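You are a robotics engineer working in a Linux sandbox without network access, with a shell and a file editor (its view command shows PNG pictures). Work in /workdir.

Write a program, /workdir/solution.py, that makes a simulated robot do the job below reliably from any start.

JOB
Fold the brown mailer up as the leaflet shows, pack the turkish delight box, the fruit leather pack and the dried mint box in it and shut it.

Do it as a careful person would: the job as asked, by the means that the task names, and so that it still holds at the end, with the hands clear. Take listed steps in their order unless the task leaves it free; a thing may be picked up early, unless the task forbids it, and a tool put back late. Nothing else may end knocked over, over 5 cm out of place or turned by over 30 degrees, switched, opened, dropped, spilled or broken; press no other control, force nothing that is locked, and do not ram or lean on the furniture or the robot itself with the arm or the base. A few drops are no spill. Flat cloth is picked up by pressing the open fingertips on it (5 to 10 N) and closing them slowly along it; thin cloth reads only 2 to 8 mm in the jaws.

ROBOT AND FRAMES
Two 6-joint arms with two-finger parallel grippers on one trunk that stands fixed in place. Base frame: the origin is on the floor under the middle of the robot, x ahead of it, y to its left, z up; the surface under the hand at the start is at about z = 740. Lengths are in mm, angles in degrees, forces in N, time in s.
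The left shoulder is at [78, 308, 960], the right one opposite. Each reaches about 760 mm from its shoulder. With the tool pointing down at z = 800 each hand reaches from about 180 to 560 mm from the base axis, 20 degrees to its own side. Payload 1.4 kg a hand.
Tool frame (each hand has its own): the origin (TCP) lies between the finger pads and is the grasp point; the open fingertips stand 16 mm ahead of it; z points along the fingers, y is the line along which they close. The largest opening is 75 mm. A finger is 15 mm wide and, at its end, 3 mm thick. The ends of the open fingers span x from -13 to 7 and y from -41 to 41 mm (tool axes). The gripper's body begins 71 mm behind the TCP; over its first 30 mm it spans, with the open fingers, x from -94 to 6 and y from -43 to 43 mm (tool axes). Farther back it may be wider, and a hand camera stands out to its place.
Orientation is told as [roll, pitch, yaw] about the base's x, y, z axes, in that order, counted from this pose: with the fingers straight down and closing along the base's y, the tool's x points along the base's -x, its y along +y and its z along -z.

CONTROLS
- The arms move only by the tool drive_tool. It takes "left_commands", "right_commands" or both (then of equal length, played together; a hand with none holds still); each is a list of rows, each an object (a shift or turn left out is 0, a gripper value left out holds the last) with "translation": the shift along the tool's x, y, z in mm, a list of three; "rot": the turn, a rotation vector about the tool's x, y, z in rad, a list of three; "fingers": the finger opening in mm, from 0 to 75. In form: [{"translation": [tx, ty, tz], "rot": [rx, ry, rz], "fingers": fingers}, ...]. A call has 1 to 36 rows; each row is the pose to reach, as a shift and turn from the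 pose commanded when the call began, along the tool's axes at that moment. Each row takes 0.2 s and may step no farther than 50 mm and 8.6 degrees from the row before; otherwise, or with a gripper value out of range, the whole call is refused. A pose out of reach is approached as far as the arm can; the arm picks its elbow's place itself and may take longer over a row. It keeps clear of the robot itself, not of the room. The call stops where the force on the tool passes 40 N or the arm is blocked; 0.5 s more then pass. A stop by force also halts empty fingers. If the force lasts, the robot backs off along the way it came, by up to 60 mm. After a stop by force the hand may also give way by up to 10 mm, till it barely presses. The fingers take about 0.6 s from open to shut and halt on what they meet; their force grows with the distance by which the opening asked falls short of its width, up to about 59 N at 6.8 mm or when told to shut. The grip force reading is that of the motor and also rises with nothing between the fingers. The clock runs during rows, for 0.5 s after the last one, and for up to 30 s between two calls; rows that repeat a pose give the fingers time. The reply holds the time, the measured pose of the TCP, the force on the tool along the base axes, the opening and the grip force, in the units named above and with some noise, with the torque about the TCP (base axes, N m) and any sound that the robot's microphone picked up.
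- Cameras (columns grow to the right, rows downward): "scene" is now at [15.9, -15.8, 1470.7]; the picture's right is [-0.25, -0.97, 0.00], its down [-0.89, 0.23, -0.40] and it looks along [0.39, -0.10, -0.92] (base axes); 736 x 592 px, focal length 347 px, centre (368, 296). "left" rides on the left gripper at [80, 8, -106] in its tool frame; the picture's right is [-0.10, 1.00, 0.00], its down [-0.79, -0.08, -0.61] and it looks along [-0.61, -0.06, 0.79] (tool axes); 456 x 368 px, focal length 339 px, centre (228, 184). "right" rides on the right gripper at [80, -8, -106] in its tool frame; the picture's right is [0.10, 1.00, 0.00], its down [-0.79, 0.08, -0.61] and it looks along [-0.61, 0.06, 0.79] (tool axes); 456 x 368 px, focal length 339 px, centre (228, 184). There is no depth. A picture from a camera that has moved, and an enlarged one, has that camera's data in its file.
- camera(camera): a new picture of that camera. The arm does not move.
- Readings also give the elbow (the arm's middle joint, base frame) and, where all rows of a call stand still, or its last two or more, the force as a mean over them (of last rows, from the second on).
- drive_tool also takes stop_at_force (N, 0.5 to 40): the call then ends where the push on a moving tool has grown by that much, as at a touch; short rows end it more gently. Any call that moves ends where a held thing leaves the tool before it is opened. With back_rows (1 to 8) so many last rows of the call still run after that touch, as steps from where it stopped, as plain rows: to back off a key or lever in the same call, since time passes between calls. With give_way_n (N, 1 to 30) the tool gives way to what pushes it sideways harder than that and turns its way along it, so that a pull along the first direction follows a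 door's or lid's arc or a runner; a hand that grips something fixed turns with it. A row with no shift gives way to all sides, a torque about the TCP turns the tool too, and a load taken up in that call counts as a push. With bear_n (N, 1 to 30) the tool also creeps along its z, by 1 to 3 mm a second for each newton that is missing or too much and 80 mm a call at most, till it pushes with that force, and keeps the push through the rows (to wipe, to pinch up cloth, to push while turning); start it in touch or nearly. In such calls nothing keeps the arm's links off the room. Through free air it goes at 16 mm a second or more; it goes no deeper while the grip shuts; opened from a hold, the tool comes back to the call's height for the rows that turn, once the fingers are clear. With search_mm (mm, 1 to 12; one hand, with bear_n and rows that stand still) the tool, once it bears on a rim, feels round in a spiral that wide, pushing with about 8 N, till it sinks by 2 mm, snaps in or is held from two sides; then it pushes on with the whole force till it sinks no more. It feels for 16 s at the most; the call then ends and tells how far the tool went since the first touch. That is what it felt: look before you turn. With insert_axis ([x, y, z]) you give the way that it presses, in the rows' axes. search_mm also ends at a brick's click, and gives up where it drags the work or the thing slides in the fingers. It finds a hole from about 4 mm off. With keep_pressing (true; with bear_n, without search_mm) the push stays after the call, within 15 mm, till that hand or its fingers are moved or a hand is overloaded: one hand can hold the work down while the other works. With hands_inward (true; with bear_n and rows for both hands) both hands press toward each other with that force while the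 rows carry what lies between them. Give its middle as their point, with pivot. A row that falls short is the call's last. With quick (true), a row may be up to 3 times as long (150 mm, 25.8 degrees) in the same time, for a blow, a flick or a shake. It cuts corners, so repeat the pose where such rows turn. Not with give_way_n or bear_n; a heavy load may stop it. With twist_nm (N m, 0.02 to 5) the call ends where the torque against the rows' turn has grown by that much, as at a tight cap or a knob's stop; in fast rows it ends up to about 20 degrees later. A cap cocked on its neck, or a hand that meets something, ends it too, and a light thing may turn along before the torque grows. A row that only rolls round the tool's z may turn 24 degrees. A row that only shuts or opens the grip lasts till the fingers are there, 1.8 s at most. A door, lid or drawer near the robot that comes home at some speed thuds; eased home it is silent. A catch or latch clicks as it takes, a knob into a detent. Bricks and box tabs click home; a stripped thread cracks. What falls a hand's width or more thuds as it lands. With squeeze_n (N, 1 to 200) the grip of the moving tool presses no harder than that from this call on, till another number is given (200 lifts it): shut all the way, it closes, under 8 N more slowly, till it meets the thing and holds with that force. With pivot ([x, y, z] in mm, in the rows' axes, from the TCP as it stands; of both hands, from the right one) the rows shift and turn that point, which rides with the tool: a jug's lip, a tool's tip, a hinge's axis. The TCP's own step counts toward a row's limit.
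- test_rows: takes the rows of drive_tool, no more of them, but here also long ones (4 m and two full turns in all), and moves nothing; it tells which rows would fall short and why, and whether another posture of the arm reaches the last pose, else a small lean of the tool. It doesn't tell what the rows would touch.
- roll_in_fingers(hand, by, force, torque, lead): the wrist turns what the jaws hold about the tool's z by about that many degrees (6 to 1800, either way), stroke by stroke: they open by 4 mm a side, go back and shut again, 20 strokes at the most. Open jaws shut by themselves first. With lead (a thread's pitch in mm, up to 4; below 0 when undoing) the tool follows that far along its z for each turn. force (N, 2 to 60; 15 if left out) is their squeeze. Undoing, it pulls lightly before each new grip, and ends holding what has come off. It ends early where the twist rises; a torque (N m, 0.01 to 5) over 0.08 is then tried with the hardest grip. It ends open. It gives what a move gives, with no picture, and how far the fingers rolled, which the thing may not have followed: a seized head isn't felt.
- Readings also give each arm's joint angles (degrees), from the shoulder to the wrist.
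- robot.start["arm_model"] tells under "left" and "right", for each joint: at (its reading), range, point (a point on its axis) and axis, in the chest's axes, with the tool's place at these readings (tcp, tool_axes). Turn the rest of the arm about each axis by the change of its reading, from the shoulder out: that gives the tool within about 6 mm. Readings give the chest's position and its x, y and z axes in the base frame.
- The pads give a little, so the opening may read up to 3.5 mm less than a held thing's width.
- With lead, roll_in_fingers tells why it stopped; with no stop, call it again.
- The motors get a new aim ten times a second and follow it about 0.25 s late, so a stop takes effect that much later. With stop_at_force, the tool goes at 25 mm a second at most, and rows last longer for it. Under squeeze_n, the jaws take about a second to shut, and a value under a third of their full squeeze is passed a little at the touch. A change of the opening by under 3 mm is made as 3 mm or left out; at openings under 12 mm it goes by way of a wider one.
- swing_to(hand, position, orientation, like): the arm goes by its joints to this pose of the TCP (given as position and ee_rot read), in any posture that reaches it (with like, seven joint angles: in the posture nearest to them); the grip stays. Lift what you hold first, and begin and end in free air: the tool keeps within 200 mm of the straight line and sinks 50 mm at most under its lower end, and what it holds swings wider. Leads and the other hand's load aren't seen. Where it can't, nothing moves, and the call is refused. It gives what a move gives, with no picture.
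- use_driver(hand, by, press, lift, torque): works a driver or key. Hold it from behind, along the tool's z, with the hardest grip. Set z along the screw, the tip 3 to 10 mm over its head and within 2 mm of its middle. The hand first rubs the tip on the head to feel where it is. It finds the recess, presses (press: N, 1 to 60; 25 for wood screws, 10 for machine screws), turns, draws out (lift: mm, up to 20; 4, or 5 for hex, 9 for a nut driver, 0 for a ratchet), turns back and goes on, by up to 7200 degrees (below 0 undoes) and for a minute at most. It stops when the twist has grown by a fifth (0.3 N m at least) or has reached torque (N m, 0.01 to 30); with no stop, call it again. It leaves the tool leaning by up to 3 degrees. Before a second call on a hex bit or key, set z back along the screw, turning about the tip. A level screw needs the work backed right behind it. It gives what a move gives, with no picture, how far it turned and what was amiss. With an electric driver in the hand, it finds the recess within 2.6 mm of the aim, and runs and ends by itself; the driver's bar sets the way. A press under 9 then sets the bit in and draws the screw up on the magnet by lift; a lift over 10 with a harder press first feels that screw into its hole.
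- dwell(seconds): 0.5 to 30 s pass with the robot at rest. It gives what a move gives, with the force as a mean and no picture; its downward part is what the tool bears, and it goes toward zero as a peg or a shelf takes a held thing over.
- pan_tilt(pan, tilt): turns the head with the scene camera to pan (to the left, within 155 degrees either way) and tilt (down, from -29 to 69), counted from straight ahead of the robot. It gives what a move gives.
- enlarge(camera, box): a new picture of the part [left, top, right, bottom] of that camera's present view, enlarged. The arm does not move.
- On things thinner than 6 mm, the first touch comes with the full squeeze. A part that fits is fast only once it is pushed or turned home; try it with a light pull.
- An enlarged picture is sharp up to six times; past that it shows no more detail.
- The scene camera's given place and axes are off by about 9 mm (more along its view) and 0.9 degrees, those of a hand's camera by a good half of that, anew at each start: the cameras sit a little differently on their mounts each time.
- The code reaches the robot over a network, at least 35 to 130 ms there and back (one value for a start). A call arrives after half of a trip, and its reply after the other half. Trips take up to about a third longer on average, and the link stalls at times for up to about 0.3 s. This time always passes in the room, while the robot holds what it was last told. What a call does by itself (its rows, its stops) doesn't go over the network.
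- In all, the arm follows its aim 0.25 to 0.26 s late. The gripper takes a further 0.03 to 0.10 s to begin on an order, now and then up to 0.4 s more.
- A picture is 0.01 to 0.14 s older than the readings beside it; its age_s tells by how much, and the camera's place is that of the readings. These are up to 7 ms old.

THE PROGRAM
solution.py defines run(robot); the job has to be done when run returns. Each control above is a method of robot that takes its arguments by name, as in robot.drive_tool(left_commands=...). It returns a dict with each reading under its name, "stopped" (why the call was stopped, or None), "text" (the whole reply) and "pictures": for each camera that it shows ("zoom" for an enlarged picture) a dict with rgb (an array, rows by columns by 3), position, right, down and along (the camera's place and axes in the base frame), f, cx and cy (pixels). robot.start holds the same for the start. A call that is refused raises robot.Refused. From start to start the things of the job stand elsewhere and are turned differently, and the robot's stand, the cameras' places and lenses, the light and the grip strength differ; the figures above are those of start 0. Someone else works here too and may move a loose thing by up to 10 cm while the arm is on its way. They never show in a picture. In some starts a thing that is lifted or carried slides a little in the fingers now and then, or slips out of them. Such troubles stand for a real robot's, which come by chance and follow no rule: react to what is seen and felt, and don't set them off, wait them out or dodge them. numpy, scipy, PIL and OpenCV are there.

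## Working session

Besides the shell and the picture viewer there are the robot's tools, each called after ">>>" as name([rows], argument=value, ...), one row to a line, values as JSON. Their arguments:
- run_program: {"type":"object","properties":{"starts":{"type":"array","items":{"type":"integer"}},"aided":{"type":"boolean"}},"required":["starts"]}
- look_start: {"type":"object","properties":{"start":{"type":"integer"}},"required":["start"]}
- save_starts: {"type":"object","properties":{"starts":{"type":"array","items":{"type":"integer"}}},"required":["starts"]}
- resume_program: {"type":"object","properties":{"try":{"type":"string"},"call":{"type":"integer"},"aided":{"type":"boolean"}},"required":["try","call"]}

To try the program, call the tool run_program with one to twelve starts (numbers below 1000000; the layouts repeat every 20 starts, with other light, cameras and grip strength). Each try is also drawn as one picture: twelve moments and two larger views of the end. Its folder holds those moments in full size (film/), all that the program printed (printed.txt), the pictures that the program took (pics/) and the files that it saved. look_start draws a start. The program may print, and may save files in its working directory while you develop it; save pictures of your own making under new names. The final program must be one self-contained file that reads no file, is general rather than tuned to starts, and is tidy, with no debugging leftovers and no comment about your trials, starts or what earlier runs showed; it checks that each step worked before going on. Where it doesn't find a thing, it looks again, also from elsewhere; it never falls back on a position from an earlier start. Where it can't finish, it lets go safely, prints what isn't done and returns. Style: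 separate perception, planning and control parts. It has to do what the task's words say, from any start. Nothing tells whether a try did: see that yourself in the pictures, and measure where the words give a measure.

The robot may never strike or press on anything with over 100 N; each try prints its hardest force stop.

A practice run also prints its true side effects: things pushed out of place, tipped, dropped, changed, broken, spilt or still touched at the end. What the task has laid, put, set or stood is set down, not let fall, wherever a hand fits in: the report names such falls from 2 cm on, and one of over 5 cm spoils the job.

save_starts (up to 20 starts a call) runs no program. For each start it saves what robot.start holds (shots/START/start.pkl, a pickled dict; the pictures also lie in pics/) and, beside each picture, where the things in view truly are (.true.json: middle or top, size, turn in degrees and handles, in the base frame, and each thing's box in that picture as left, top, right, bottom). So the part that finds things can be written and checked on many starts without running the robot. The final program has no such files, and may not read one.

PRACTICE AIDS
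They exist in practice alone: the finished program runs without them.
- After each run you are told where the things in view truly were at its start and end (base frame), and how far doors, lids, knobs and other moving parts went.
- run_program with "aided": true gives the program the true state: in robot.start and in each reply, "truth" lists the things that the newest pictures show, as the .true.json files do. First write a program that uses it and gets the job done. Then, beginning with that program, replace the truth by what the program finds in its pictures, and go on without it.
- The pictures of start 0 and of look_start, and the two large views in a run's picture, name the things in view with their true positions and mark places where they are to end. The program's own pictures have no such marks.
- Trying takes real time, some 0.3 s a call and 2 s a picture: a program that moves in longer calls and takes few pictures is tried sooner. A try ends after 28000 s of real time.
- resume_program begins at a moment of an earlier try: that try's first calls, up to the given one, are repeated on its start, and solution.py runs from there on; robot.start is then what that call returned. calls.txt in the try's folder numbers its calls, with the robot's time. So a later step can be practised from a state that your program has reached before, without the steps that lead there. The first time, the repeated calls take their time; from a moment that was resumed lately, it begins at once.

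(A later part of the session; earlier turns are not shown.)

```bash
cd /workdir; cat src/f_job.py
```

```text
# =================================================================== the job

class Job:
    """The steps of the job. Each can start from whatever a failed try of it has left."""

    def __init__(self, robot):
        self.arms = Arms(robot)
        self.eyes = Eyes(robot, self.arms)
        self.box = self.table = self.places = self.anchor = None
        self.items, self.packed = {}, []

    def steps(self):
        return [('find the things', self.survey),
                ('put the things aside', self.clear_table),
                ('slide the blank within reach', self.slide_blank),
                ('match the hands to the camera', self.calibrate),
                ('fold the front wall', self.fold_front_wall),
                ('fold the left front ear', self.fold_front_ear, 'left'),
                ('fold the left back ear', self.fold_back_ear, 'left'),
                ('fold the right front ear', self.fold_front_ear, 'right'),
                ('fold the right back ear', self.fold_back_ear, 'right'),
                ('crease the right side', self.crease_side, 'right'),
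                ('raise the back wall and lock the right side', self.lock_side, 'right'),
                ('crease the left side', self.crease_side, 'left'),
                ('lock the left side', self.lock_side, 'left'),
                *[('pack the ' + item.name, self.pack, item) for item in ITEMS],
                ('fold the left wing', self.fold_wing, 'left'),
                ('fold the right wing', self.fold_wing, 'right'),
                ('fold the tuck flap', self.fold_flap, 'right'),
                ('shut the lid', self.shut_lid, 'right')]

    def attempt(self, name, step, *arguments):
        """Try a step up to four times; tell whether it got done."""
        for again in range(4):
            try:
                if again:
                    self.take_stock()
                step(*arguments)
                return True
            except Failure as failure:
                print('Could not %s: %s.' % (name, failure))
                self.clear_hands()
        return False

    # ------------------------------------------------------------ basic moves

    def look(self, *panels, span=24):
        self.box = self.eyes.mailer(self.box, {name: span for name in panels})
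        return self.box

    def take_stock(self):
        """After a failure: see anew how all that is bent stands."""
        if self.box is not None and any(self.box.angles.values()):
            self.look(*[name for name in self.box.angles if 'top' not in name], span=48)

    def expect(self, name, low, high=180):
        if not low <= self.box.angle(name) <= high:
            raise Failure('the %s stands at %.0f degrees' % (name, self.box.angle(name)))

    def travel(self, hand, *ways, **options):
        """Through free air."""
        self.arms.move({hand: self.arms.swing(hand, *ways)}, rest=1, **options)
        self.arms.settle(hand)

    def approach(self, hand, ways):
        """Go through ways(mailer) to just short of the mailer, and follow it if it has been moved meanwhile."""
        for _ in range(3):
            before = self.box
            self.travel(hand, *ways(before), squeeze_n=200)
            if self.anchor or self.look().distance(before) < 8:
                return
            self.withdraw(hand)
        raise Failure('the mailer does not keep its place')

    def withdraw(self, *hands):
        """Up and out to the side of the mailer, in front of its lid."""
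        paths = {}
        for hand in hands:
            goal = self.arms.goal[hand]
            u, v, z = self.box.local(goal.tip)
            above = self.box.way((u, v, max(z, 125)), goal.rot)
            aside = self.box.way((SIDE[hand] * max(SIDE[hand] * u, 150), min(v, -20), max(z, 135)), goal.rot)
            paths[hand] = [above, aside] + self.arms.swing(hand, stand_by(self.box, hand), start=aside)
        self.arms.move(paths)

    def park(self, *hands):
        self.arms.move({hand: self.arms.swing(hand, parked(self.arms.linkage[hand])) for hand in hands})

    def release(self, hand, gap=26, off=None):
        tip, rot = self.arms.pose(hand)
        away = tip + (-55 * rot[:, 2] if off is None else off)
        self.arms.move({hand: [Way(tip, rot, 0), Way(tip, rot, gap), Way(tip, rot, gap), Way(away, rot, gap)]}, step=15, squeeze_n=200)

    def clear_hands(self):
        """Let go of whatever is held, where it is, and take both hands up and away."""
        self.anchor = None
        for hand in HANDS:
            for _ in range(3):
                try:
                    tip, rot = self.arms.pose(hand)
                    gap = min(75, self.arms.width(hand) + 22)
                    if tip[2] < TABLE + 260:
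                        self.arms.move({hand: [Way(tip, rot, gap)]}, rest=2)
                        self.arms.move({hand: [Way(tip - 30 * rot[:, 2] + 30 * UP, rot, gap)]}, step=15)
                        self.withdraw(hand)
                    self.park(hand)
                    break
                except Failure as failure:
                    print('The %s hand is held up: %s.' % (hand, failure))

    def check_pinch(self, hand):
        if not .8 < self.arms.width(hand) < 5:
            raise Failure('the %s hand has missed the card' % hand)

    def pinch(self, grasp, bend=None, down=3, gap=34, from_edge=False):
        """Take a standing panel between the fingers, along the tool or square to the panel's edge."""
        def ways(box):
            way = grasp.way(box.bent(bend or {}), gap)
            out = grasp.outward(box) if from_edge else -way.rot[:, 2]
            return [way._replace(tip=way.tip + distance * out) for distance in (75, 45)]
        self.approach(grasp.hand, ways)
        self.box = self.box.bent(bend or {})
        self.arms.move({grasp.hand: [grasp.way(self.box, gap), grasp.way(self.box), grasp.way(self.box, down=down)]}, step=15, rest=1)
        self.check_pinch(grasp.hand)

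    def carry(self, grasp, bend, down, count=6):
        """Bend a held panel about its crease, pressing that on the table."""
        goal = self.box.bent(bend)
        self.arms.move({grasp.hand: [grasp.way(state, down=down) for state in self.box.towards(goal, count)]}, step=20)
        self.box = goal

    def steady(self, down=8, against=np.zeros(3)):
        """The way of the hand that holds the mailer, while it bears a push."""
        return self.arms.goal[self.anchor]._replace(force=-down * UP - against)

    def hold(self, hand, place):
        """Hold the mailer down by its front wall, at about this place."""
        grasp = grasp_for(hand, 'anchor')
        if self.anchor != hand:
            self.unhold()
            self.pinch(grasp, down=8, from_edge=True)
            self.anchor = hand
            self.look()
        for _ in range(3):
            if self.box.distance(place) > 20:
                self.drag(grasp, place)
                self.look()

    def drag(self, grasp, place):
        """Bring the mailer to a place by its front wall, which is raised a little meanwhile."""
        route = drag_route(self.table, self.box, self.box.put(place.pose))
        self.arms.move({grasp.hand: [grasp.way(state.put(state.pose, 8), down=-1) for state in route]
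                        + [grasp.way(route[-1], down=8)]}, step=15, rest=1)
        self.check_pinch(grasp.hand)
        self.box = route[-1]

    def unhold(self):
        hand, self.anchor = self.anchor, None
        if hand:
            self.release(hand, off=60 * UP)
            self.withdraw(hand)
            self.look('front wall', span=9)

    def pin(self, hand, place, lean, down):
        """Hold the mailer down with the shut fingers on its base."""
        self.approach(hand, lambda box: [pin_way(box, hand, place, lean, height) for height in (130, 20)])
        self.arms.move({hand: [pin_way(self.box, hand, place, lean, 0, force) for force in (0, down)]}, step=10)
        self.anchor = hand

    def unpin(self):
        hand, self.anchor = self.anchor, None
        way = self.arms.goal[hand]._replace(force=0 * UP)
        self.arms.move({hand: [way, way._replace(tip=way.tip - 130 * way.rot[:, 2])]}, step=25)
        self.withdraw(hand)

    def scoop_in_air(self, grasp, bend, height):
        """With the mailer lifted by its front wall, pinch a panel that lay flat; then set the mailer down again."""
        hand, rest, lifted = grasp.hand, self.steady(), self.box.put(self.box.pose, height)
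        near, enter, close, grasp = scoop_ways(grasp, lifted, lifted.bent(bend), 22, 64, 14)
        self.arms.move({self.anchor: [rest._replace(tip=rest.tip + 58 * UP, force=UP)]}, step=20)
        try:
            self.travel(hand, *near, squeeze_n=200)
            self.arms.move({hand: enter}, step=7)
            self.arms.move({hand: close}, step=8, rest=2)
            self.check_pinch(hand)
            self.box = self.box.bent(bend)
            self.arms.move({self.anchor: [rest], hand: [grasp.way(self.box, down=3)]}, step=20)
        except Failure:
            self.release(hand)
            self.arms.move({self.anchor: [rest]}, step=15)
            raise
        return grasp

    # ------------------------------------------------------------ the things

    def others(self, item):
        return [block(other, self.items[other.name]) for other in ITEMS if other.name in self.items and other is not item]

    def take(self, item):
        """Grip an item that lies on the table. Gives the hand, the item's pose and the tool's lean."""
        for again in range(6):
            if again:
                self.park(*HANDS)
                self.items[item.name] = self.eyes.item(item)
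            hand = 'left' if self.items[item.name][1] > -100 else 'right'
            for _ in range(4):
                plan = item_grasp(self.arms.linkage[hand], self.table, self.items[item.name])
                if plan is None:
                    self.pull_nearer(hand, item)
                    break
                pose, lean = plan
                self.travel(hand, item_way(pose, lean, 60))
                seen = find_item(self.eyes.from_hand(hand), item)
                if seen is None:
                    break
                seen[2] = pose[2] + wrapped(seen[2] - pose[2], 180)
                self.items[item.name] = seen
                if np.abs(seen - pose).max() < 12:
                    if self.grip(hand, item, seen, lean):
                        return hand, seen, lean
                    break
        raise Failure('the %s cannot be taken' % item.name)

    def grip(self, hand, item, pose, lean):
        width = item.size[1]
        gap = np.clip(width + 2 * (finger_room(item, pose, self.others(item)) - 9), width + 12, 75)
        self.arms.move({hand: [item_way(pose, lean, 40, gap), item_way(pose, lean, 1, gap), item_way(pose, lean, 1, gap, 4)]}, step=12, rest=1)
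        height = self.arms.pose(hand)[0][2] - TABLE + 4
        self.arms.move({hand: [item_way(pose, lean, height, gap), item_way(pose, lean, height, 0)]}, rest=5, squeeze_n=12)
        if -6 < self.arms.width(hand) - width < 4:
            return True
        self.arms.move({hand: [item_way(pose, lean, height, 75), item_way(pose, lean, 80, 75)]}, step=20)
        return False

    def pull_nearer(self, hand, item):
        """Draw an item that is out of the jaws' reach toward the shoulder, with a fingertip on it."""
        linkage, top = self.arms.linkage[hand], vec(*self.items[item.name][:2], TABLE + item.size[2])
        pull = unit((vec(380, -150 * SIDE[hand], 0) - top) * (1, 1, 0))
        self.travel(hand, pressing(linkage, top + 50 * UP))
        self.arms.move({hand: [pressing(linkage, top), pressing(linkage, top, 4)]}, step=10, rest=1)
        self.arms.move({hand: [pressing(linkage, top + d * pull, 4, 1.5 * pull) for d in (40, 80, 120)]
                        + [pressing(linkage, top + 120 * pull + 70 * UP)]}, step=15)

    def set_down(self, hand, item, way):
        """Lower a held item until it bears on what is below it, and let go."""
        self.arms.move({hand: [way._replace(tip=way.tip + 15 * UP)]}, step=15)
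        if self.arms.width(hand) < item.size[1] - 10:
            raise Failure('the %s has slipped out of the fingers' % item.name)
        self.arms.move({hand: [way, way._replace(force=-3 * UP)]}, step=6, rest=1)
        gap = self.arms.width(hand) + 9
        way = way._replace(tip=vec(*way.tip[:2], self.arms.pose(hand)[0][2]), grip=gap)
        self.arms.move({hand: [way]}, rest=2)
        self.arms.move({hand: [way._replace(tip=way.tip - 40 * way.rot[:, 2])]}, step=15)

    def survey(self):
        self.park(*HANDS)
        self.box = self.eyes.level_head(self.eyes.blank())
        self.items = {item.name: self.eyes.item(item) for item in ITEMS}
        view = self.eyes.head
        self.table = Table(view, footprint(self.box) + [view.at_height(view.project(corners), TABLE) for corners in self.others(None)])
        self.places = work_places(self.table)

    def clear_table(self):
        """Move the items that lie where the blank will be folded."""
        busy, moved = busy_area(self.table, self.box, self.places), []
        for _ in range(2 * len(ITEMS) + 1):
            self.items = {item.name: self.eyes.item(item) for item in ITEMS}
            in_the_way = [item for item in ITEMS if sample(busy, cells(block(item, self.items[item.name]))).min() < (0 if item.name in moved else 15) + 1]
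            if not in_the_way:
                return
            item = min(in_the_way, key=lambda i: self.items[i.name][0] - 10 * min(25, finger_room(i, self.items[i.name], self.others(i))))
            hand, pose, lean = self.take(item)
            place = resting_place(self.arms.linkage[hand], self.table, busy, self.others(item), item, lean)
            self.arms.move({hand: [item_way(pose, lean, 55, 0)]}, step=20)
            self.travel(hand, item_way(place, lean, 55, 0))
            self.set_down(hand, item, item_way(place, lean, 4, 0))
            self.arms.move({hand: [item_way(place, lean, 90, None)]})
            self.park(hand)
            moved.append(item.name)
        raise Failure('some things are still in the way')

    def pack(self, item):
        if self.box.distance(self.places.lid) > 45:
            self.hold('right', self.places.lid)
        self.unhold()
        hand, pose, lean = self.take(item)
        self.arms.move({hand: [item_way(pose, lean, 55, 0)]}, step=20)
        floor = CARD + sum(other.size[2] for other in self.packed)

        def way(box, u, v, z, grip=0):
            rot = item_way((0, 0, box.yaw + 90 - 90 * SIDE[hand]), lean).rot
            return box.way((u * SIDE[hand], v, z), turn(box.axes[:, 0], 12) @ rot, grip)
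        self.travel(hand, way(self.box, 240, -20, 100))
        box = self.look()
        self.travel(hand, way(box, 130, -20, 100), way(box, 0, -12, 100))
        self.set_down(hand, item, way(box, 0, 6, floor + 9))
        self.packed.append(item)
        del self.items[item.name]
        self.arms.move({hand: [way(box, 0, -15, 115, None), way(box, 240, -20, 120, 75)]}, step=25)
< truncated lines 302-332 >
... sighting_ways(self.arms.linkage[hand], self.table, self.box):
                self.travel(hand, way)
                self.arms.recalibrate(hand, self.eyes.sight_blank(hand, self.box))
            self.park(hand)
            if len(self.eyes.sightings[hand]) < 5:
                raise Failure('the %s camera does not see the blank well' % hand)
        if self.box.distance(self.look()) > 3:
            raise Failure('the blank was moved meanwhile')

    def lever_front_wall(self, hand):
        """Bend the front wall's edge off the table: one finger pins the base, the other presses on the edge, and the hand rocks.

        Tells whether the edge stayed on the finger to the end."""
        u, away = SIDE[hand] * 25, vec(0, 1, 0)
        self.approach(hand, lambda box: [lever_way(box, hand, (u, -128, z), 1, rock, 75) for z, rock in ((70, 0), (30, -6))])
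        box = self.box

        def outer_finger():
            tip, rot = self.arms.pose(hand)
            return min((box.local(tip + d * self.arms.width(hand) / 2 * rot[:, 1]) for d in (-1, 1)), key=lambda p: p[1])

        def pressed(rock, grip, both=False):
            return lever_way(box, hand, pivot, -1, rock, grip, 2.5 * away - 21 * UP, both)
        self.arms.move({hand: [lever_way(box, hand, (u, -128, 2), 1, -6, 75, force) for force in (0 * UP, -2 * UP)]}, step=6)
        self.arms.move({hand: [lever_way(box, hand, (u, -119, outer_finger()[2]), 1, -6, 75, 1.5 * away - 2 * UP)]}, step=6)
        edge = outer_finger()
        pivot = edge + 75 * away + CARD * UP
        self.arms.move({hand: [lever_way(box, hand, edge, 1, -2, 75, -4 * UP), pressed(-2, 75, True)]}, step=12)
        self.arms.move({hand: [pressed(-2, 50, True)]}, rest=1, squeeze_n=7)
        w=self.arms.width(hand)
        self.arms.move({hand: [pressed(0, 50), pressed(24, 50)]}, step=15, rest=4)
        held = self.arms.width(hand) > 56
        peek(self,('rocked',w),'front wall',hand=hand)
        self.arms.move({hand: [lever_way(box, hand, pivot + z * UP, -1, rock, 75) for z, rock in ((0, 24), (30, 24), (70, 0))]}, step=20, squeeze_n=200)
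        self.box = box.bent({'front wall': .635 * box.angle('front wall') + 9})
        return held

    def lift_front_wall(self, grasp):
        """Raise the front wall with a finger behind its edge, and pinch it. The other hand pins the base."""
        hand = grasp.hand

        def pinned(ways, **options):
            self.arms.move({hand: ways, self.anchor: [self.steady(21, way.force * (1, 1, 0)) for way in ways]}, **options)
        self.pin(OTHER[hand], (20, -15), (25, 0), 21)
        near, enter, rise = lift_ways(grasp, self.look())
        self.travel(hand, *near)
        self.arms.move({hand: enter}, step=6, rest=1)
        peek(self,'enter','front wall',hand=hand)
        pinned(rise, step=8)
        self.box = self.box.bent({'front wall': 80})
        shut = grasp.way(self.box)._replace(force=rise[-1].force)
        pinned([shut] * 3 + [shut._replace(grip=13)] * 4 + [shut, grasp.way(self.box, down=5)], step=8, rest=2)
        peek(self,'shut','front wall',hand=hand)
        self.check_pinch(hand)
        self.unpin()

    def overfold(self, grasp):
        """Bend the upright front wall on to about 147 degrees. For the last of that it pivots in a light grip."""
        hand = grasp.hand

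        def height():
            return self.arms.pose(hand)[0][2] - TABLE - CARD / 2
        radius = height()
        self.carry(grasp, {'front wall': 128}, 10)
        way = self.arms.goal[hand]
        self.arms.move({hand: [way]}, rest=3, squeeze_n=12)
        for angle, down in zip(np.linspace(131, 176, 16), np.linspace(10, 25, 16)):
            self.arms.move({hand: [grasp.way(self.box.bent({'front wall': angle}), down=down)._replace(rot=way.rot)]}, step=8)
            if height() < radius * sin(147):
                break
        self.arms.wait(6)
        peek(self,'held','front wall','left front ear',hand=hand)
        self.arms.move({hand: [way]}, step=8)
        self.carry(grasp, {'front wall': 92}, 2, count=4)

    def fold_front_wall(self):
        """Stand the front wall up, and fold it far enough past square that it springs back to upright."""
        hand = 'right' if self.places.front.origin[1] < 0 else 'left'
        grasp = grasp_for(hand, 'front wall')
        if self.box.angle('front wall') < 13:
            self.slide_blank(30)
            self.lever_front_wall(hand)
            if not any(self.lever_front_wall(hand) for _ in range(3)):
                raise Failure('the front wall slips off the finger')
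            self.withdraw(hand)
        if self.box.angle('front wall') < 50:
            self.lift_front_wall(grasp)
        else:
            self.pinch(grasp, from_edge=True)
        self.carry(grasp, {'front wall': 90}, 6, count=1)
        self.drag(grasp, self.places.sides.put(self.places.sides.pose - (10, 0, 0)))
        self.overfold(grasp)
        self.release(hand, 30)
        self.withdraw(hand)
        self.box = self.box.bent({'front wall': 86, 'left front ear': -10, 'right front ear': -10})
        self.look('front wall', 'left front ear', 'right front ear')
        self.expect('front wall', 78, 100)

    def fold_front_ear(self, hand):
        grasp = grasp_for(hand, 'front ear')
        self.hold(OTHER[hand], self.places.sides)
        self.pinch(grasp, {grasp.panel: max(24, self.box.angle(grasp.panel))}, gap=54)
        self.carry(grasp, {grasp.panel: 139}, 1, count=10)
        self.arms.wait(6)
        self.carry(grasp, {grasp.panel: 85}, 1, count=4)
        self.release(hand)
        self.withdraw(hand)
        self.look(grasp.panel)
        self.expect(grasp.panel, 68, 102)

    def fold_back_ear(self, hand):
        grasp = grasp_for(hand, 'back ear')
        self.hold(OTHER[hand], self.places.sides)
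        grasp = self.scoop_in_air(grasp, {grasp.panel: max(55, self.box.angle(grasp.panel))}, 34)
        self.carry(grasp, {grasp.panel: 122}, 4)
        self.arms.wait(6)
        self.carry(grasp, {grasp.panel: 72}, 2, count=4)
        self.release(hand)
        self.withdraw(hand)
        self.look(grasp.panel)
        self.expect(grasp.panel, 58, 102)

    def crease_side(self, hand):
        """Bend the outer and the inner wall so that they stay half up."""
        grasp, outer, inner = grasp_for(hand, 'side'), hand + ' outer wall', hand + ' inner wall'
        self.hold(OTHER[hand], self.places.sides)
        if self.box.angle(outer) + self.box.angle(inner) < 30:
            grasp = self.scoop_in_air(grasp, side_bent(self.box, hand, 5, 44).angles, 50)
        else:
            self.pinch(grasp, down=0, from_edge=True)

        def lead(*stages):
            stages = np.concatenate([np.linspace(a, b, 7)[1:] for a, b in zip(stages, stages[1:])])
            self.arms.move({hand: [grasp.way(side_bent(self.box, hand, a, b))._replace(force=push * inward(self.box, hand, a)) for a, b, push in stages],
                            self.anchor: [self.steady(8, push * inward(self.box, hand, a)) for a, _, push in stages]}, step=20)
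        lead((self.box.angle(outer), self.box.angle(inner), .8), (90, 8, 2.4))
        self.arms.wait(5)
        lead((90, 8, 2.4), (45, 72, 0))
        self.arms.wait(3)
        lead((45, 72, 0), (48, 42, 0))
        self.release(hand)
        self.withdraw(hand)
        self.box = side_bent(self.box, hand, 40, 48)
        self.look(outer, inner)
        self.expect(outer, 25)
        self.expect(inner, 32)

    def raise_back_wall(self, hand):
        """Stand the back wall up by its ear, and keep hold of that. The other hand pins the base meanwhile."""
        other, ear = OTHER[hand], hand + ' back ear'
        self.unhold()
        self.pin(other, (25, 0), (12, 12), 6)
        if self.box.angle('back wall') < 22:
            grasp, rest = grasp_for(hand, 'low back wall'), self.box.angle(ear)
            self.pinch(grasp)
            self.carry(grasp, {ear: 90}, 3, count=1)
            self.carry(grasp, {'back wall': 68}, 4)
            self.arms.wait(5)
            self.carry(grasp, {'back wall': 35, ear: rest}, 2, count=4)
            self.release(hand, 30)
        grasp = grasp_for(hand, 'high back wall')
        self.pinch(grasp, {ear: max(80, self.box.angle(ear))})
        self.unpin()
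        self.anchor = hand
        self.carry(grasp, {ear: 90}, 3, count=1)
        self.carry(grasp, {'back wall': 86}, 6)
        self.look('lid', span=12)

    def lock_side(self, hand):
        """Roll a creased side over the ears and press its tabs into the base."""
        other, outer = OTHER[hand], hand + ' outer wall'
        first = self.box.angle(other + ' wall top') < 70
        if first:
            self.raise_back_wall(other)
        else:
            self.hold(other, self.places.sides)
        near, rise, squeeze = roll_ways(self.box, hand)
        self.travel(hand, *near, squeeze_n=200)
        self.arms.move({hand: rise}, step=12)
        self.arms.move({hand: squeeze}, step=8, rest=8)
        self.box = self.box.bent({**side_angles(hand, 90, 90, 90), hand + ' front ear': 90, hand + ' back ear': 90})
        if not 6 < self.arms.width(hand) < 13:
            raise Failure('the %s side has not rolled over' % hand)
        tip, rot = self.arms.pose(hand)
        self.arms.move({hand: [Way(tip, rot, 13), Way(tip - 7 * UP, rot, 13, -8 * UP, PALM)]}, step=5, rest=2)
        clicks = self.arms.sounds.count('click')
        for press, grip in ((14, 13), (14, 0), (23, 0), (28, 0), (32, 0)):
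            self.arms.move({hand: [Way(self.arms.pose(hand)[0], rot, grip, -press * UP, PALM)]}, step=10, rest=5, squeeze_n=3)
            clicks += self.arms.sounds.count('click')
            if clicks >= 2 and press > 14:
                break
        self.release(hand, 24, 55 * UP)
        self.arms.move({hand: [self.box.way((SIDE[hand] * 100, 0, 115), upright(self.box, hand, 15, 25))]})
        self.withdraw(hand)
        if first:
            self.anchor = None
            self.release(other, 24, 70 * UP)
            self.withdraw(other)
        self.box = self.box.bent({'front wall': 89, 'back wall': 88 if first else 90, other + ' back ear': 75 if first else 90})
        self.look(outer, 'lid')
        if clicks < 2:
            raise Failure('the tabs of the %s side have not clicked home' % hand)
        self.expect(outer, 80)
        self.box = self.box.bent({outer: 90})

    # ------------------------------------------------------------ the lid

    def fold_wing(self, hand):
        """Bend a wing by its tip, then squeeze it flat on the lid, so that it stays a little past square."""
        grasp = grasp_for(hand, 'wing')
        wing = grasp.panel
        self.hold(OTHER[hand], self.places.lid)
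        self.arms.move({self.anchor: [self.steady(12)]})
        self.look('lid', wing)
        if self.box.angle(wing) < 55:
            self.pinch(grasp, down=0, gap=50)
            self.carry(grasp, {wing: 15, 'lid': 4}, 2, count=1)
            self.carry(grasp, {wing: 120}, 2, count=7)
            self.arms.wait(4)
            self.carry(grasp, {wing: 70, 'lid': 3}, 0, count=2)
            self.release(hand, 30)
            box = self.look('lid', wing, span=12)
            self.arms.move({hand: [grasp.way(box.bent({wing: 35}), 40, back=65)]})
        box = self.box
        self.travel(hand, wing_way(box, hand, 75, 42, 14, 200), wing_way(box, hand, 40, 42, 14), squeeze_n=200)
        sweep = [wing_way(box, hand, out, front, rear, push=push) for out, front, rear, push in ((12, 40, 8, 0), (-10, 38, 4, 2.5), (-28, 28, 2, 3))]
        for way in sweep:
            self.arms.move({hand: [way], self.anchor: [self.steady(12, way.force)]}, step=12)
        self.arms.move({hand: [wing_way(box, hand, -28, 3, -3)], self.anchor: [self.steady(12)]}, step=8, rest=3)
        self.arms.wait(3)
        self.arms.move({hand: [wing_way(box, hand, *place) for place in ((-26, 20, 4), (-10, 40, 10), (30, 40, 20), (80, 40, 20, 200))]}, step=15)
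        self.withdraw(hand)
        self.box = box.bent({wing: 100})
        self.look('lid', wing)
        self.expect(wing, 88)

    def fold_flap(self, hand):
        grasp = grasp_for(hand, 'flap')
        self.hold(OTHER[hand], self.places.lid)
        self.arms.move({self.anchor: [self.steady(12)]})
        box = self.look('lid', 'tuck flap')
        way = grasp.way(box, 50)
        self.travel(hand, way._replace(tip=way.tip + 55 * grasp.outward(box) - 20 * way.rot[:, 2]), squeeze_n=200)
        self.arms.move({hand: [way, grasp.way(box)]}, step=15, rest=2)
        self.check_pinch(hand)
        self.carry(grasp, {'tuck flap': 60, 'lid': -16}, 2, count=4)
        self.carry(grasp, {'tuck flap': 118, 'lid': -30}, 4, count=4)
        self.arms.wait(5)
        self.carry(grasp, {'tuck flap': 70, 'lid': -5}, 2, count=5)
        self.carry(grasp, {'tuck flap': 64, 'lid': 14}, 2, count=2)
        self.arms.wait(3)
        self.carry(grasp, {'lid': 2}, 1, count=1)
        self.release(hand, 30)
        self.withdraw(hand)
        self.look('lid', 'tuck flap')
        self.expect('tuck flap', 45)

    def shut_lid(self, hand):
        """Bend the flap under between the fingers, lead it down behind the front wall, and press the lid home."""
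        self.unhold()
        self.look('lid', 'tuck flap', span=12)
        lid, flap = self.box.angle('lid'), self.box.angle('tuck flap')
        self.approach(hand, lambda box: [corner_way(box, hand, lid, flap, 28, lift)._replace(force=0 * UP) for lift in (70, 35)])
        box = self.box
        self.arms.move({hand: [corner_way(box, hand, lid, flap, 28)]}, step=12)
        self.arms.move({hand: [corner_way(box, hand, *stage) for stage in ((lid + 3, flap + 17, 26), (lid + 6, 92, 24), (lid + 6, 92, 4))]}, step=8)
        self.arms.move({hand: [corner_way(box, hand, *stage, squeezed=True) for stage in ((lid + 10, 104), (22, 116))]}, step=8)
        for angle in (34, 46, 54, 60, 66):
            self.arms.move({hand: [corner_way(box, hand, angle, 116, squeezed=True)]}, step=8)
        self.arms.move({hand: [lid_way(box, hand, 67, 26, 56, 4), lid_way(box, hand, 70, 5, 66, 4)]}, step=8)
        self.arms.move({hand: [lid_way(box, hand, angle, 0, 66, press) for angle, press in ((80, 6), (90, 8), (90, 14))]}, step=6, rest=2)
        self.arms.wait(4)
        self.arms.move({hand: [lid_way(box, hand, 90, 0, 66, press, lift) for press, lift in ((3, 0), (0, 10), (0, 25), (0, 80))]}, step=6)
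        self.box = box.bent({'lid': 90, 'tuck flap': 90})
        self.withdraw(hand)
        self.arms.wait(5)
        self.look('lid')
        self.expect('lid', 84)


def run(robot):
    job = Job(robot)
    steps = job.steps()
    for number, step in enumerate(steps):
        if not job.attempt(*step):
            print('Not done: %s.' % '; '.join(name for name, *_ in steps[number:]))
            return
    job.park(*HANDS)
    print('The mailer is folded, packed and shut.')
```

```bash
cd /workdir; sed -n 298,336p src/f_job.py; cat src/e_planning.py
```

```text
        self.set_down(hand, item, way(box, 0, 6, floor + 9))
        self.packed.append(item)
        del self.items[item.name]
        self.arms.move({hand: [way(box, 0, -15, 115, None), way(box, 240, -20, 120, 75)]}, step=25)

    # ------------------------------------------------------------ the blank

    def slide_blank(self, tolerance=22):
        goal, linkage = self.places.front, self.arms.linkage
        for _ in range(6):
            self.box = self.box.put(self.eyes.blank().pose)
            if self.box.distance(goal) < tolerance:
                return
            spots, route = drag_points(linkage, self.table, self.box, goal), drag_route(self.table, self.box, goal)
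            if len(spots) == 1:
                route = [self.box.put((*state.pose[:2], self.box.yaw)) for state in route[:len(route) // 2 + 1]]

            def ways(box, height, down=0.):
                return {hand: pressing(linkage[hand], box.at(*spot) + height * UP, down) for hand, spot in spots.items()}
            self.arms.move({hand: self.arms.swing(hand, way) for hand, way in ways(self.box, 50).items()})
            if self.box.distance(self.look()) < 20:
                self.arms.move({hand: [way, way._replace(force=-8 * UP)] for hand, way in ways(self.box, 0).items()}, step=12, rest=1)
                self.arms.move({hand: [pressing(linkage[hand], b.at(*spot), 8, 3 * unit(b.at(*spot) - a.at(*spot)))
                                       for a, b in zip([self.box] + route, route)] for hand, spot in spots.items()}, step=12, rest=2)
                self.arms.move({hand: [way, way._replace(tip=way.tip + 70 * UP)] for hand, way in ways(route[-1], 0).items()}, step=15)
            self.park(*spots)
        raise Failure('the blank does not follow the fingers')

    def calibrate(self):
        """Learn the arms' errors from how their cameras see the flat blank."""
        self.slide_blank(40)
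        self.box = self.eyes.level_head(self.box)
        for hand in HANDS:
            self.eyes.sightings[hand].clear()
            for way in sighting_ways(self.arms.linkage[hand], self.table, self.box):
                self.travel(hand, way)
                self.arms.recalibrate(hand, self.eyes.sight_blank(hand, self.box))
            self.park(hand)
            if len(self.eyes.sightings[hand]) < 5:


# ================================================================== planning

TRUNK = 150.                                            # the robot's own front
PARKED = vec(-15, -20, 95, 70, 90, 0)                   # joint angles that leave the head camera a free view
# Places of the mailer (x, y, yaw) that the arms can serve, the handiest first:
FRONT_POSES = (362, -80, -90), (362, 80, -90), (390, -100, -90), (425, -120, -90), (362, 150, -90)
SIDE_POSES = (350, 0, -90), (372, 0, -90), (335, 0, -90), (340, 90, -90), (320, -40, -92)
LID_POSE = 385, 0, -90
Places = namedtuple('Places', 'front sides lid')


class Grasp(namedtuple('Grasp', 'hand panel point slant flip')):
    """A pinch on a panel: the point, the slant from square to the crease, and the side that the hand's camera is on."""

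    def way(self, box, grip=0, down=0., back=0.):
        along = turn(UP, self.slant) @ -PANELS[self.panel].out
        rot = box.place(self.panel)[0] @ tool_axes(along, self.flip * cross(UP, along))
        return Way(box.on(self.panel, (*self.point, 0)) - back * rot[:, 2], rot, grip, -down * UP)

    def outward(self, box):
        return box.place(self.panel)[0] @ PANELS[self.panel].out


def grasp_for(hand, purpose):
    panel, (u, v), slant, flip = {
        'front wall': ('front wall', (30, -107), 25, -1),
        'anchor': ('front wall', (46, -101), 47, -1),
        'front ear': (hand + ' front ear', (122, -97), -84, 1),
        'back ear': (hand + ' back ear', (120, 85), -17, 1),
        'low back wall': (hand + ' back ear', (122, 92), 9, 1),
        'high back wall': (hand + ' back ear', (122, 92), 45, 1),
        'side': (hand + ' inner wall', (205, 0), -15, 1),
        'wing': (hand + ' lid wing', (118, 188), 45, 1),
        'flap': ('tuck flap', (30, 270), -38, 1)}[purpose]
    s = SIDE[hand]
    return Grasp(hand, panel, (s * u, v), s * slant, s * flip)


def parked(linkage):
    return Way(*linkage.forward(PARKED)[:2], 75)


def upright(box, hand, out=0., back=0.):
    """The tool closing along u, leaned toward its own side and toward the robot."""
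    return box.tool(cos(back) * vec(-SIDE[hand] * sin(out), 0, -cos(out)) + vec(0, sin(back), 0), (0, -1, 0))


def stand_by(box, hand):
    return box.way((SIDE[hand] * 235, -20, 170), upright(box, hand, 35))


def hull(way):
    return way.tip + HULL @ way.rot.T


def lever_way(box, hand, place, finger, rock, grip, force=(0, 0, 0), both=False):
    """The open hand astride the front wall, rocked toward the lid, with its outer (1) or inner (-1) finger at a place."""
    rot = box.axes @ turn((-1, 0, 0), rock) @ tool_axes(-UP, (SIDE[hand], 0, 0))
    point = vec(0, 37 * finger * np.sign(-rot[:, 1] @ box.axes[:, 1]), 0)
    return Way(box.at(*place) - rot @ point, rot, grip, box.axes @ vec(*force), point * (not both))


def pin_way(box, hand, place, lean, height=0., down=0.):
    """The shut fingers on the base."""
    rot = upright(box, hand, *lean)
    return Way(box.at(SIDE[hand] * place[0], place[1], CARD) - height * rot[:, 2], rot, 0, -down * UP)


def lift_ways(grasp, box):
    """To raise the front wall from a little off the table to 80 degrees with the outer finger: ways to come near, enter and rise.

    At first the finger pushes toward the crease, so that the edge does not slip on it."""
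    rest, end = box.angle(grasp.panel), box.bent({grasp.panel: 80})
    normal, first = end.place(grasp.panel)[0][:, 2], min(14, 65 * sin(rest) - 4)

    def way(angle, depth, gap, off=0., radial=0., square=0.):
        bent = box.bent({grasp.panel: angle})
        finger = bent.on(grasp.panel, (grasp.point[0], -121.5, -CARD / 2)) - depth * grasp.outward(end) - off * normal
        return Way(finger + gap / 2 * normal, grasp.way(end).rot, gap, square * bent.place(grasp.panel)[0][:, 2] - radial * grasp.outward(bent))
    return ([way(rest, first - 70, 52), way(rest, first - 25, 52, 9)], [way(rest, first, 52, 9), way(rest, first, 52)],
            [way(a, np.interp(a, (20, 60), (first, 14.5)), np.interp(a, (30, 70), (52, 20)), 0, np.interp(a, (40, 75), (4, 1)), min(3.7, (a - rest) / 4))
             for a in np.linspace(rest, 80, 13)])


def scoop_ways(grasp, box, bent, depth, gap, clear):
    """To get one finger under an edge that stands off the table, and close on the panel while bending it up.

    Gives the ways to come near, to enter and to close, and the grasp that results."""
    end, out = grasp.way(bent, down=4), grasp.outward(bent)
    normal, along = bent.place(grasp.panel)[0][:, 2], end.rot[:, 2]
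    under = box.on(grasp.panel, vec(*grasp.point, 0) + depth * PANELS[grasp.panel].out) - depth * out - (CARD / 2 + clear) * normal
    short = max(0, (TABLE + 3 - under[2]) / out[2])
    under, end = under + short * out, end._replace(tip=end.tip + short * out)
    touch = under + (clear + 4) * normal

    def way(finger, grip, force=(0, 0, 0)):
        return Way(finger + normal * grip / 2, end.rot, grip, force)
    return ([way(under - 45 * along + 25 * UP, gap), way(under - 28 * along, gap)],
            [way(under - 14 * along, gap), way(under, gap, 2 * along * (short > 0))],
            [way(touch, gap - 2 * clear - 8), way(touch + .1 * (end.tip - touch), 10), way(touch + .3 * (end.tip - touch), 0), end],
            grasp._replace(point=tuple(vec(*grasp.point) + short * PANELS[grasp.panel].out[:2])))


def side_bent(box, hand, outer, inner):
    """The side when it is led by its inner wall: the middle one of its three creases gives little."""
    return box.bent(side_angles(hand, outer, 2 + .1 * inner, inner))


def inward(box, hand, angle):
    """The direction in which an outer wall rises at this angle."""
    return box.axes @ vec(-SIDE[hand] * sin(angle), 0, cos(angle))


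def roll_ways(box, hand):
    """To stand a creased side up between the fingers and roll its inner wall down: ways to come near, raise, and squeeze."""
    s, rest = SIDE[hand], box.angle(hand + ' outer wall')

    def way(finger, lean, back, grip, push=(0, 0, 0)):
        rot = box.tool(-cos(back) * vec(s * cos(lean), 0, sin(lean)) + vec(0, sin(back), 0), (0, -1, 0))
        return Way(finger + grip / 2 * inward(box, hand, lean), rot, grip, push)

    def outer_finger(angle, height, lean, back, grip, push=0., off=0.):
        finger = box.at(s * (93.4 + height * cos(angle)), 32, CARD / 2 + height * sin(angle)) - (CARD / 2 + off) * inward(box, hand, angle)
        return way(finger, lean, back, grip, push * inward(box, hand, angle))

    def inner_finger(out, up, lean):
        finger = box.at(s * (93.4 + 72 * cos(rest) + out), 32, CARD / 2 + 72 * sin(rest) + up)
        return way(finger - 66 * inward(box, hand, lean), lean, 34, 66)
    raised = [outer_finger(a, 50, max(30, a - 25), 30 + 10 * (a - rest) / (90 - rest), 50, 1.5 * (a - rest) / 40)
              for a in np.linspace(rest + 12, 90, 6)]
    return ([inner_finger(30, 100, 50), inner_finger(25, 48, 50)],
            [inner_finger(-10, 42, 38), outer_finger(rest + 8, 50, 30, 30, 54, off=3), *raised],
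            [outer_finger(90, 42, 78, 44, 45, 1), outer_finger(90, 32, 88, 50, 38, 1),
             outer_finger(90, 32, 90, 50, 10), outer_finger(90, 32, 90, 50, 10)._replace(grip=0)])


def wing_way(box, hand, out, front, rear, along=178, push=0.):
    """The fingers so far outside a wing's crease, and so far before and behind the lid."""
    s, rot = SIDE[hand], box.place('lid')[0]
    return Way(box.on('lid', (s * (81.7 + out), along, (front - rear) / 2)), rot @ tool_axes((-s * cos(35), -sin(35), 0), (0, 1, 0)),
               front + rear, -s * push * rot[:, 0])


def corner_way(box, hand, lid, flap, wider=0., lift=0., squeezed=False):
    """The hand astride the corner of lid and flap, with the force that holds them at these angles."""
    s, reach, bent = SIDE[hand], 42, box.bent({'lid': lid, 'tuck flap': flap})
    lid_axes, flap_axes = bent.place('lid')[0], bent.place('tuck flap')[0]
    rear, front = bent.on('lid', (s * 5, 231.8 - reach, -CARD / 2)), bent.on('tuck flap', (s * 5, 231.8 + reach, -CARD / 2))
    across = unit(rear - front)
    if across[2] < -sin(10):
        across = cos(10) * box.axes[:, 1] - sin(10) * UP
    width = (rear - front) @ lid_axes[:, 2] / (across @ lid_axes[:, 2])
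    down, out = cross(across, box.axes[:, 0]), s * box.axes[:, 0]
    lid_torque = 6 * (lid - max(box.angle('lid'), sprung_back(lid)))
    if squeezed:
        force = lid_torque / 110 * lid_axes[:, 2] - 4.5 * lid_axes[:, 1]
    else:
        press = 5 * (flap - max(box.angle('tuck flap'), sprung_back(flap))) / reach
        force = press * flap_axes[:, 2] - (press * (reach + 110 * cos(flap)) - lid_torque) / (110 * sin(flap)) * flap_axes[:, 1]
    return Way(front + width / 2 * across - lift * down, tool_axes(cos(25) * down - sin(25) * out, out), min(75, width + wider), force)


def lid_way(box, hand, lid, back, grip, press=0., lift=0.):
    """The rear finger on the lid, with the tool leaned toward the robot."""
    s, bent = SIDE[hand], box.bent({'lid': lid})
    rot = turn(box.axes[:, 0], back) @ box.tool((-s * sin(25), 0, -cos(25)), (s, 0, 0))
    across = rot[:, 1] * np.sign(rot[:, 1] @ box.axes[:, 1])
    return Way(bent.on('lid', (s * 5, 190, -CARD / 2)) - grip / 2 * across + lift * UP, rot, grip, press * bent.place('lid')[0][:, 2])


def footprint(box):
    return [box.on(name, panel.outline) for name, panel in PANELS.items()]


def room_for(table, box):
    """How far the flat blank stays from what stands on the table."""
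    return table.free(box.at(0, 0, 0) + RIM_POINT @ box.axes.T)


def work_places(table):
    """Where the mailer is to lie while its front wall, its sides and its lid are folded."""
    def best(poses, front):
        def merit(box):
            support = table.inside([box.at(u, front, 0) for u in (-70, 70)])
            return min(0, support - 15) + min(0, room_for(table, box) - 30)
        return max((Mailer(*pose) for pose in poses), key=merit)
    return Places(best(FRONT_POSES, -130), best(SIDE_POSES, -57), Mailer(*LID_POSE))


def busy_area(table, blank, places):
    """For each cell of the table, how far it lies from where the blank and the hands that fold it will be."""
    swept = drag_route(table, blank, places.front) + drag_route(table, places.front, places.sides)
    beside = [[box.at(u, v, 0) for u in (-270, 270) for v in (-150, 120)] for box in (places.sides, places.lid)]
    return distance_to(covered([outline for box in swept for outline in footprint(box)] + beside))


def reachable(linkage, table, way, margin=6):
    points = hull(way)
    return linkage.margin(way.tip, way.rot) > margin and points[:, 0].min() > TRUNK + 25 and table.free(points) > 5


def item_way(pose, lean, height=0., grip=75, down=0.):
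    """The hand across an item, with its camera toward the item's yaw."""
    along = vec(cos(pose[2]), sin(pose[2]), 0)
    return Way(vec(*pose[:2], TABLE + height), tool_axes(sin(lean) * along - cos(lean) * UP, along), grip, -down * UP)


def item_grasp(linkage, table, pose):
    """The pose and the least lean with which an item can be taken, or None."""
    options = [(vec(*pose[:2], pose[2] + flip), lean) for flip in (0, 180) for lean in range(-28, 9, 4)]
    options = [(abs(lean) - .2 * min(30, linkage.margin(*item_way(turned, lean)[:2])), turned, lean) for turned, lean in options
               if all(reachable(linkage, table, item_way(turned, lean, height)) for height in (0, 70))]
    return min(options, key=lambda option: option[0])[1:] if options else None


def finger_room(item, pose, others):
    """The free gap beside an item where the fingers come down."""
    side = vec(-sin(pose[2]), cos(pose[2]), 0)
    spots = vec(*pose[:2], 0) + np.array([d * side + a * cross(side, UP) for d in (-item.size[1] / 2, item.size[1] / 2) for a in (-22, 0, 22)])
    return min([100.] + [-inside(other[:4], spots).max() for other in others])


def resting_place(linkage, table, busy, others, item, lean):
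    """A free place for an item out of the way of the folding, from which it is easy to take again."""
    s, options = SIDE[linkage.hand], []
    for x, y, yaw in itertools.product(range(240, 640, 20), range(200, 540, 20), (-60, -30, 0, 30, 90, 150, 180)):
        pose = vec(x, -s * y, -s * yaw)
        corners = block(item._replace(size=item.size + (20, 50, 0)), pose)
        room = min([table.inside(corners), table.free(corners) - 20] + [-inside(other[:4], np.vstack([corners, corners.mean(0)])).max() for other in others]
                   + [-inside(corners[:4], other).max() for other in others])
        if room > 10:
            clear = sample(busy, cells(corners)).min()
            options.append((min(clear, 35) - .03 * np.hypot(x - 400, y - 380) - .02 * abs(yaw - 90), pose))
    for _, pose in sorted(options, key=lambda option: -option[0]):
        if all(reachable(linkage, table, item_way(pose, lean, height), 10) for height in (0, 70)):
            return pose
    raise Failure('there is no room to put the %s aside' % item.name)


def pressing(linkage, place, down=0., drag=np.zeros(3)):
    """The shut fingers on a place, leaned a little toward their own shoulder."""
    out = unit((place - linkage.shoulder) * (1, 1, 0))
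    return Way(place, tool_axes(.15 * out - UP, -out), 0, drag - down * UP)


def drag_route(table, box, goal):
    """The states through which the blank slides to its goal, straight or round a corner, keeping off what stands there."""
    routes = [box.towards(goal, 8)] + [box.towards(via, 6) + via.towards(goal, 4) for via in (
        goal.put((x, *goal.pose[1:])) for x in (min(box.pose[0], goal.pose[0]), goal.pose[0] - 50))]
    return max(routes, key=lambda route: min(25, *[room_for(table, state) for state in route[1:]]))


def drag_points(linkages, table, box, goal):
    """Where the hands press on the blank to slide it: both if they can, else the nearer one alone."""
    def lean(hand, place):
        way = pressing(linkages[hand], place)
        try:
            rot = linkages[hand].forward(linkages[hand].solve(way))[1]
        except Failure:
            return np.inf
        return np.linalg.norm(spin_of(rot.T @ way.rot))
    spots = [(u, 0, CARD) for u in (-190, -125, -50, 50, 125, 190)] + [(u, v, CARD) for u in (-60, 60) for v in (90, 180)]
    cost = {(hand, spot): max(lean(hand, state.at(*spot)) + 1000 * (table.inside(state.at(*spot)) < 25 or state.at(*spot)[0] < TRUNK + 90)
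                              for state in [box] + box.towards(goal, 2)) for hand in HANDS for spot in spots}
    pairs = [(cost['left', a] + cost['right', b] + .05 * np.linalg.norm(vec(*a) + b - (0, 100, 0)), {'left': a, 'right': b})
             for a in spots for b in spots if min((state.at(*a) - state.at(*b))[1] for state in (box, goal)) > 190]
    if pairs and min(pair[0] for pair in pairs) < 50:
        return min(pairs, key=lambda pair: pair[0])[1]
    hand = 'right' if box.origin[1] < 0 else 'left'
    return {hand: min(spots, key=lambda spot: cost[hand, spot] + .1 * np.hypot(spot[0], spot[1] - 60))}


def sighting_ways(linkage, table, box, count=9):
    """Poses from which a hand's camera sees the flat blank, as unlike in their joint angles as can be."""
    s, options = SIDE[linkage.hand], []
    for tilt, heading, roll in itertools.product((5, 25, 45, 62), range(0, 360, 30), range(0, 360, 30)):
        rot = tool_axes((sin(tilt) * cos(heading), sin(tilt) * sin(heading), -cos(tilt)), (cos(roll), sin(roll), 0))
        sight = rot @ vec(-.61, .06 * s, .79)
        for distance in (270, 330, 390) if sight[2] < -.7 else ():
            way = Way(box.at(s * 20, 40, 0) - distance * sight - rot @ vec(80, -8 * s, -122), rot, 75)
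            points = hull(way)
            if points[:, 2].min() > TABLE + 60 and points[:, 0].min() > TRUNK + 45 and table.free(points) > 40 and reachable(linkage, table, way, 10):
                options.append((linkage.inverse(way.tip, rot) * (2, 2, 1.5, 1, 1, .5), way))
                break
    if not options:
        raise Failure('the %s hand finds no place to look at the mailer from' % linkage.hand)
    chosen = [min(options, key=lambda option: np.linalg.norm(option[0] - np.mean([o[0] for o in options], 0)))]
    while len(chosen) < count:
        chosen.append(max(options, key=lambda option: min(np.linalg.norm(option[0] - c[0]) for c in chosen)))
    tour = [chosen.pop(0)]
    while chosen:
        tour.append(chosen.pop(int(np.argmin([np.linalg.norm(c[0] - tour[-1][0]) for c in chosen]))))
    return [way for _, way in tour]
```

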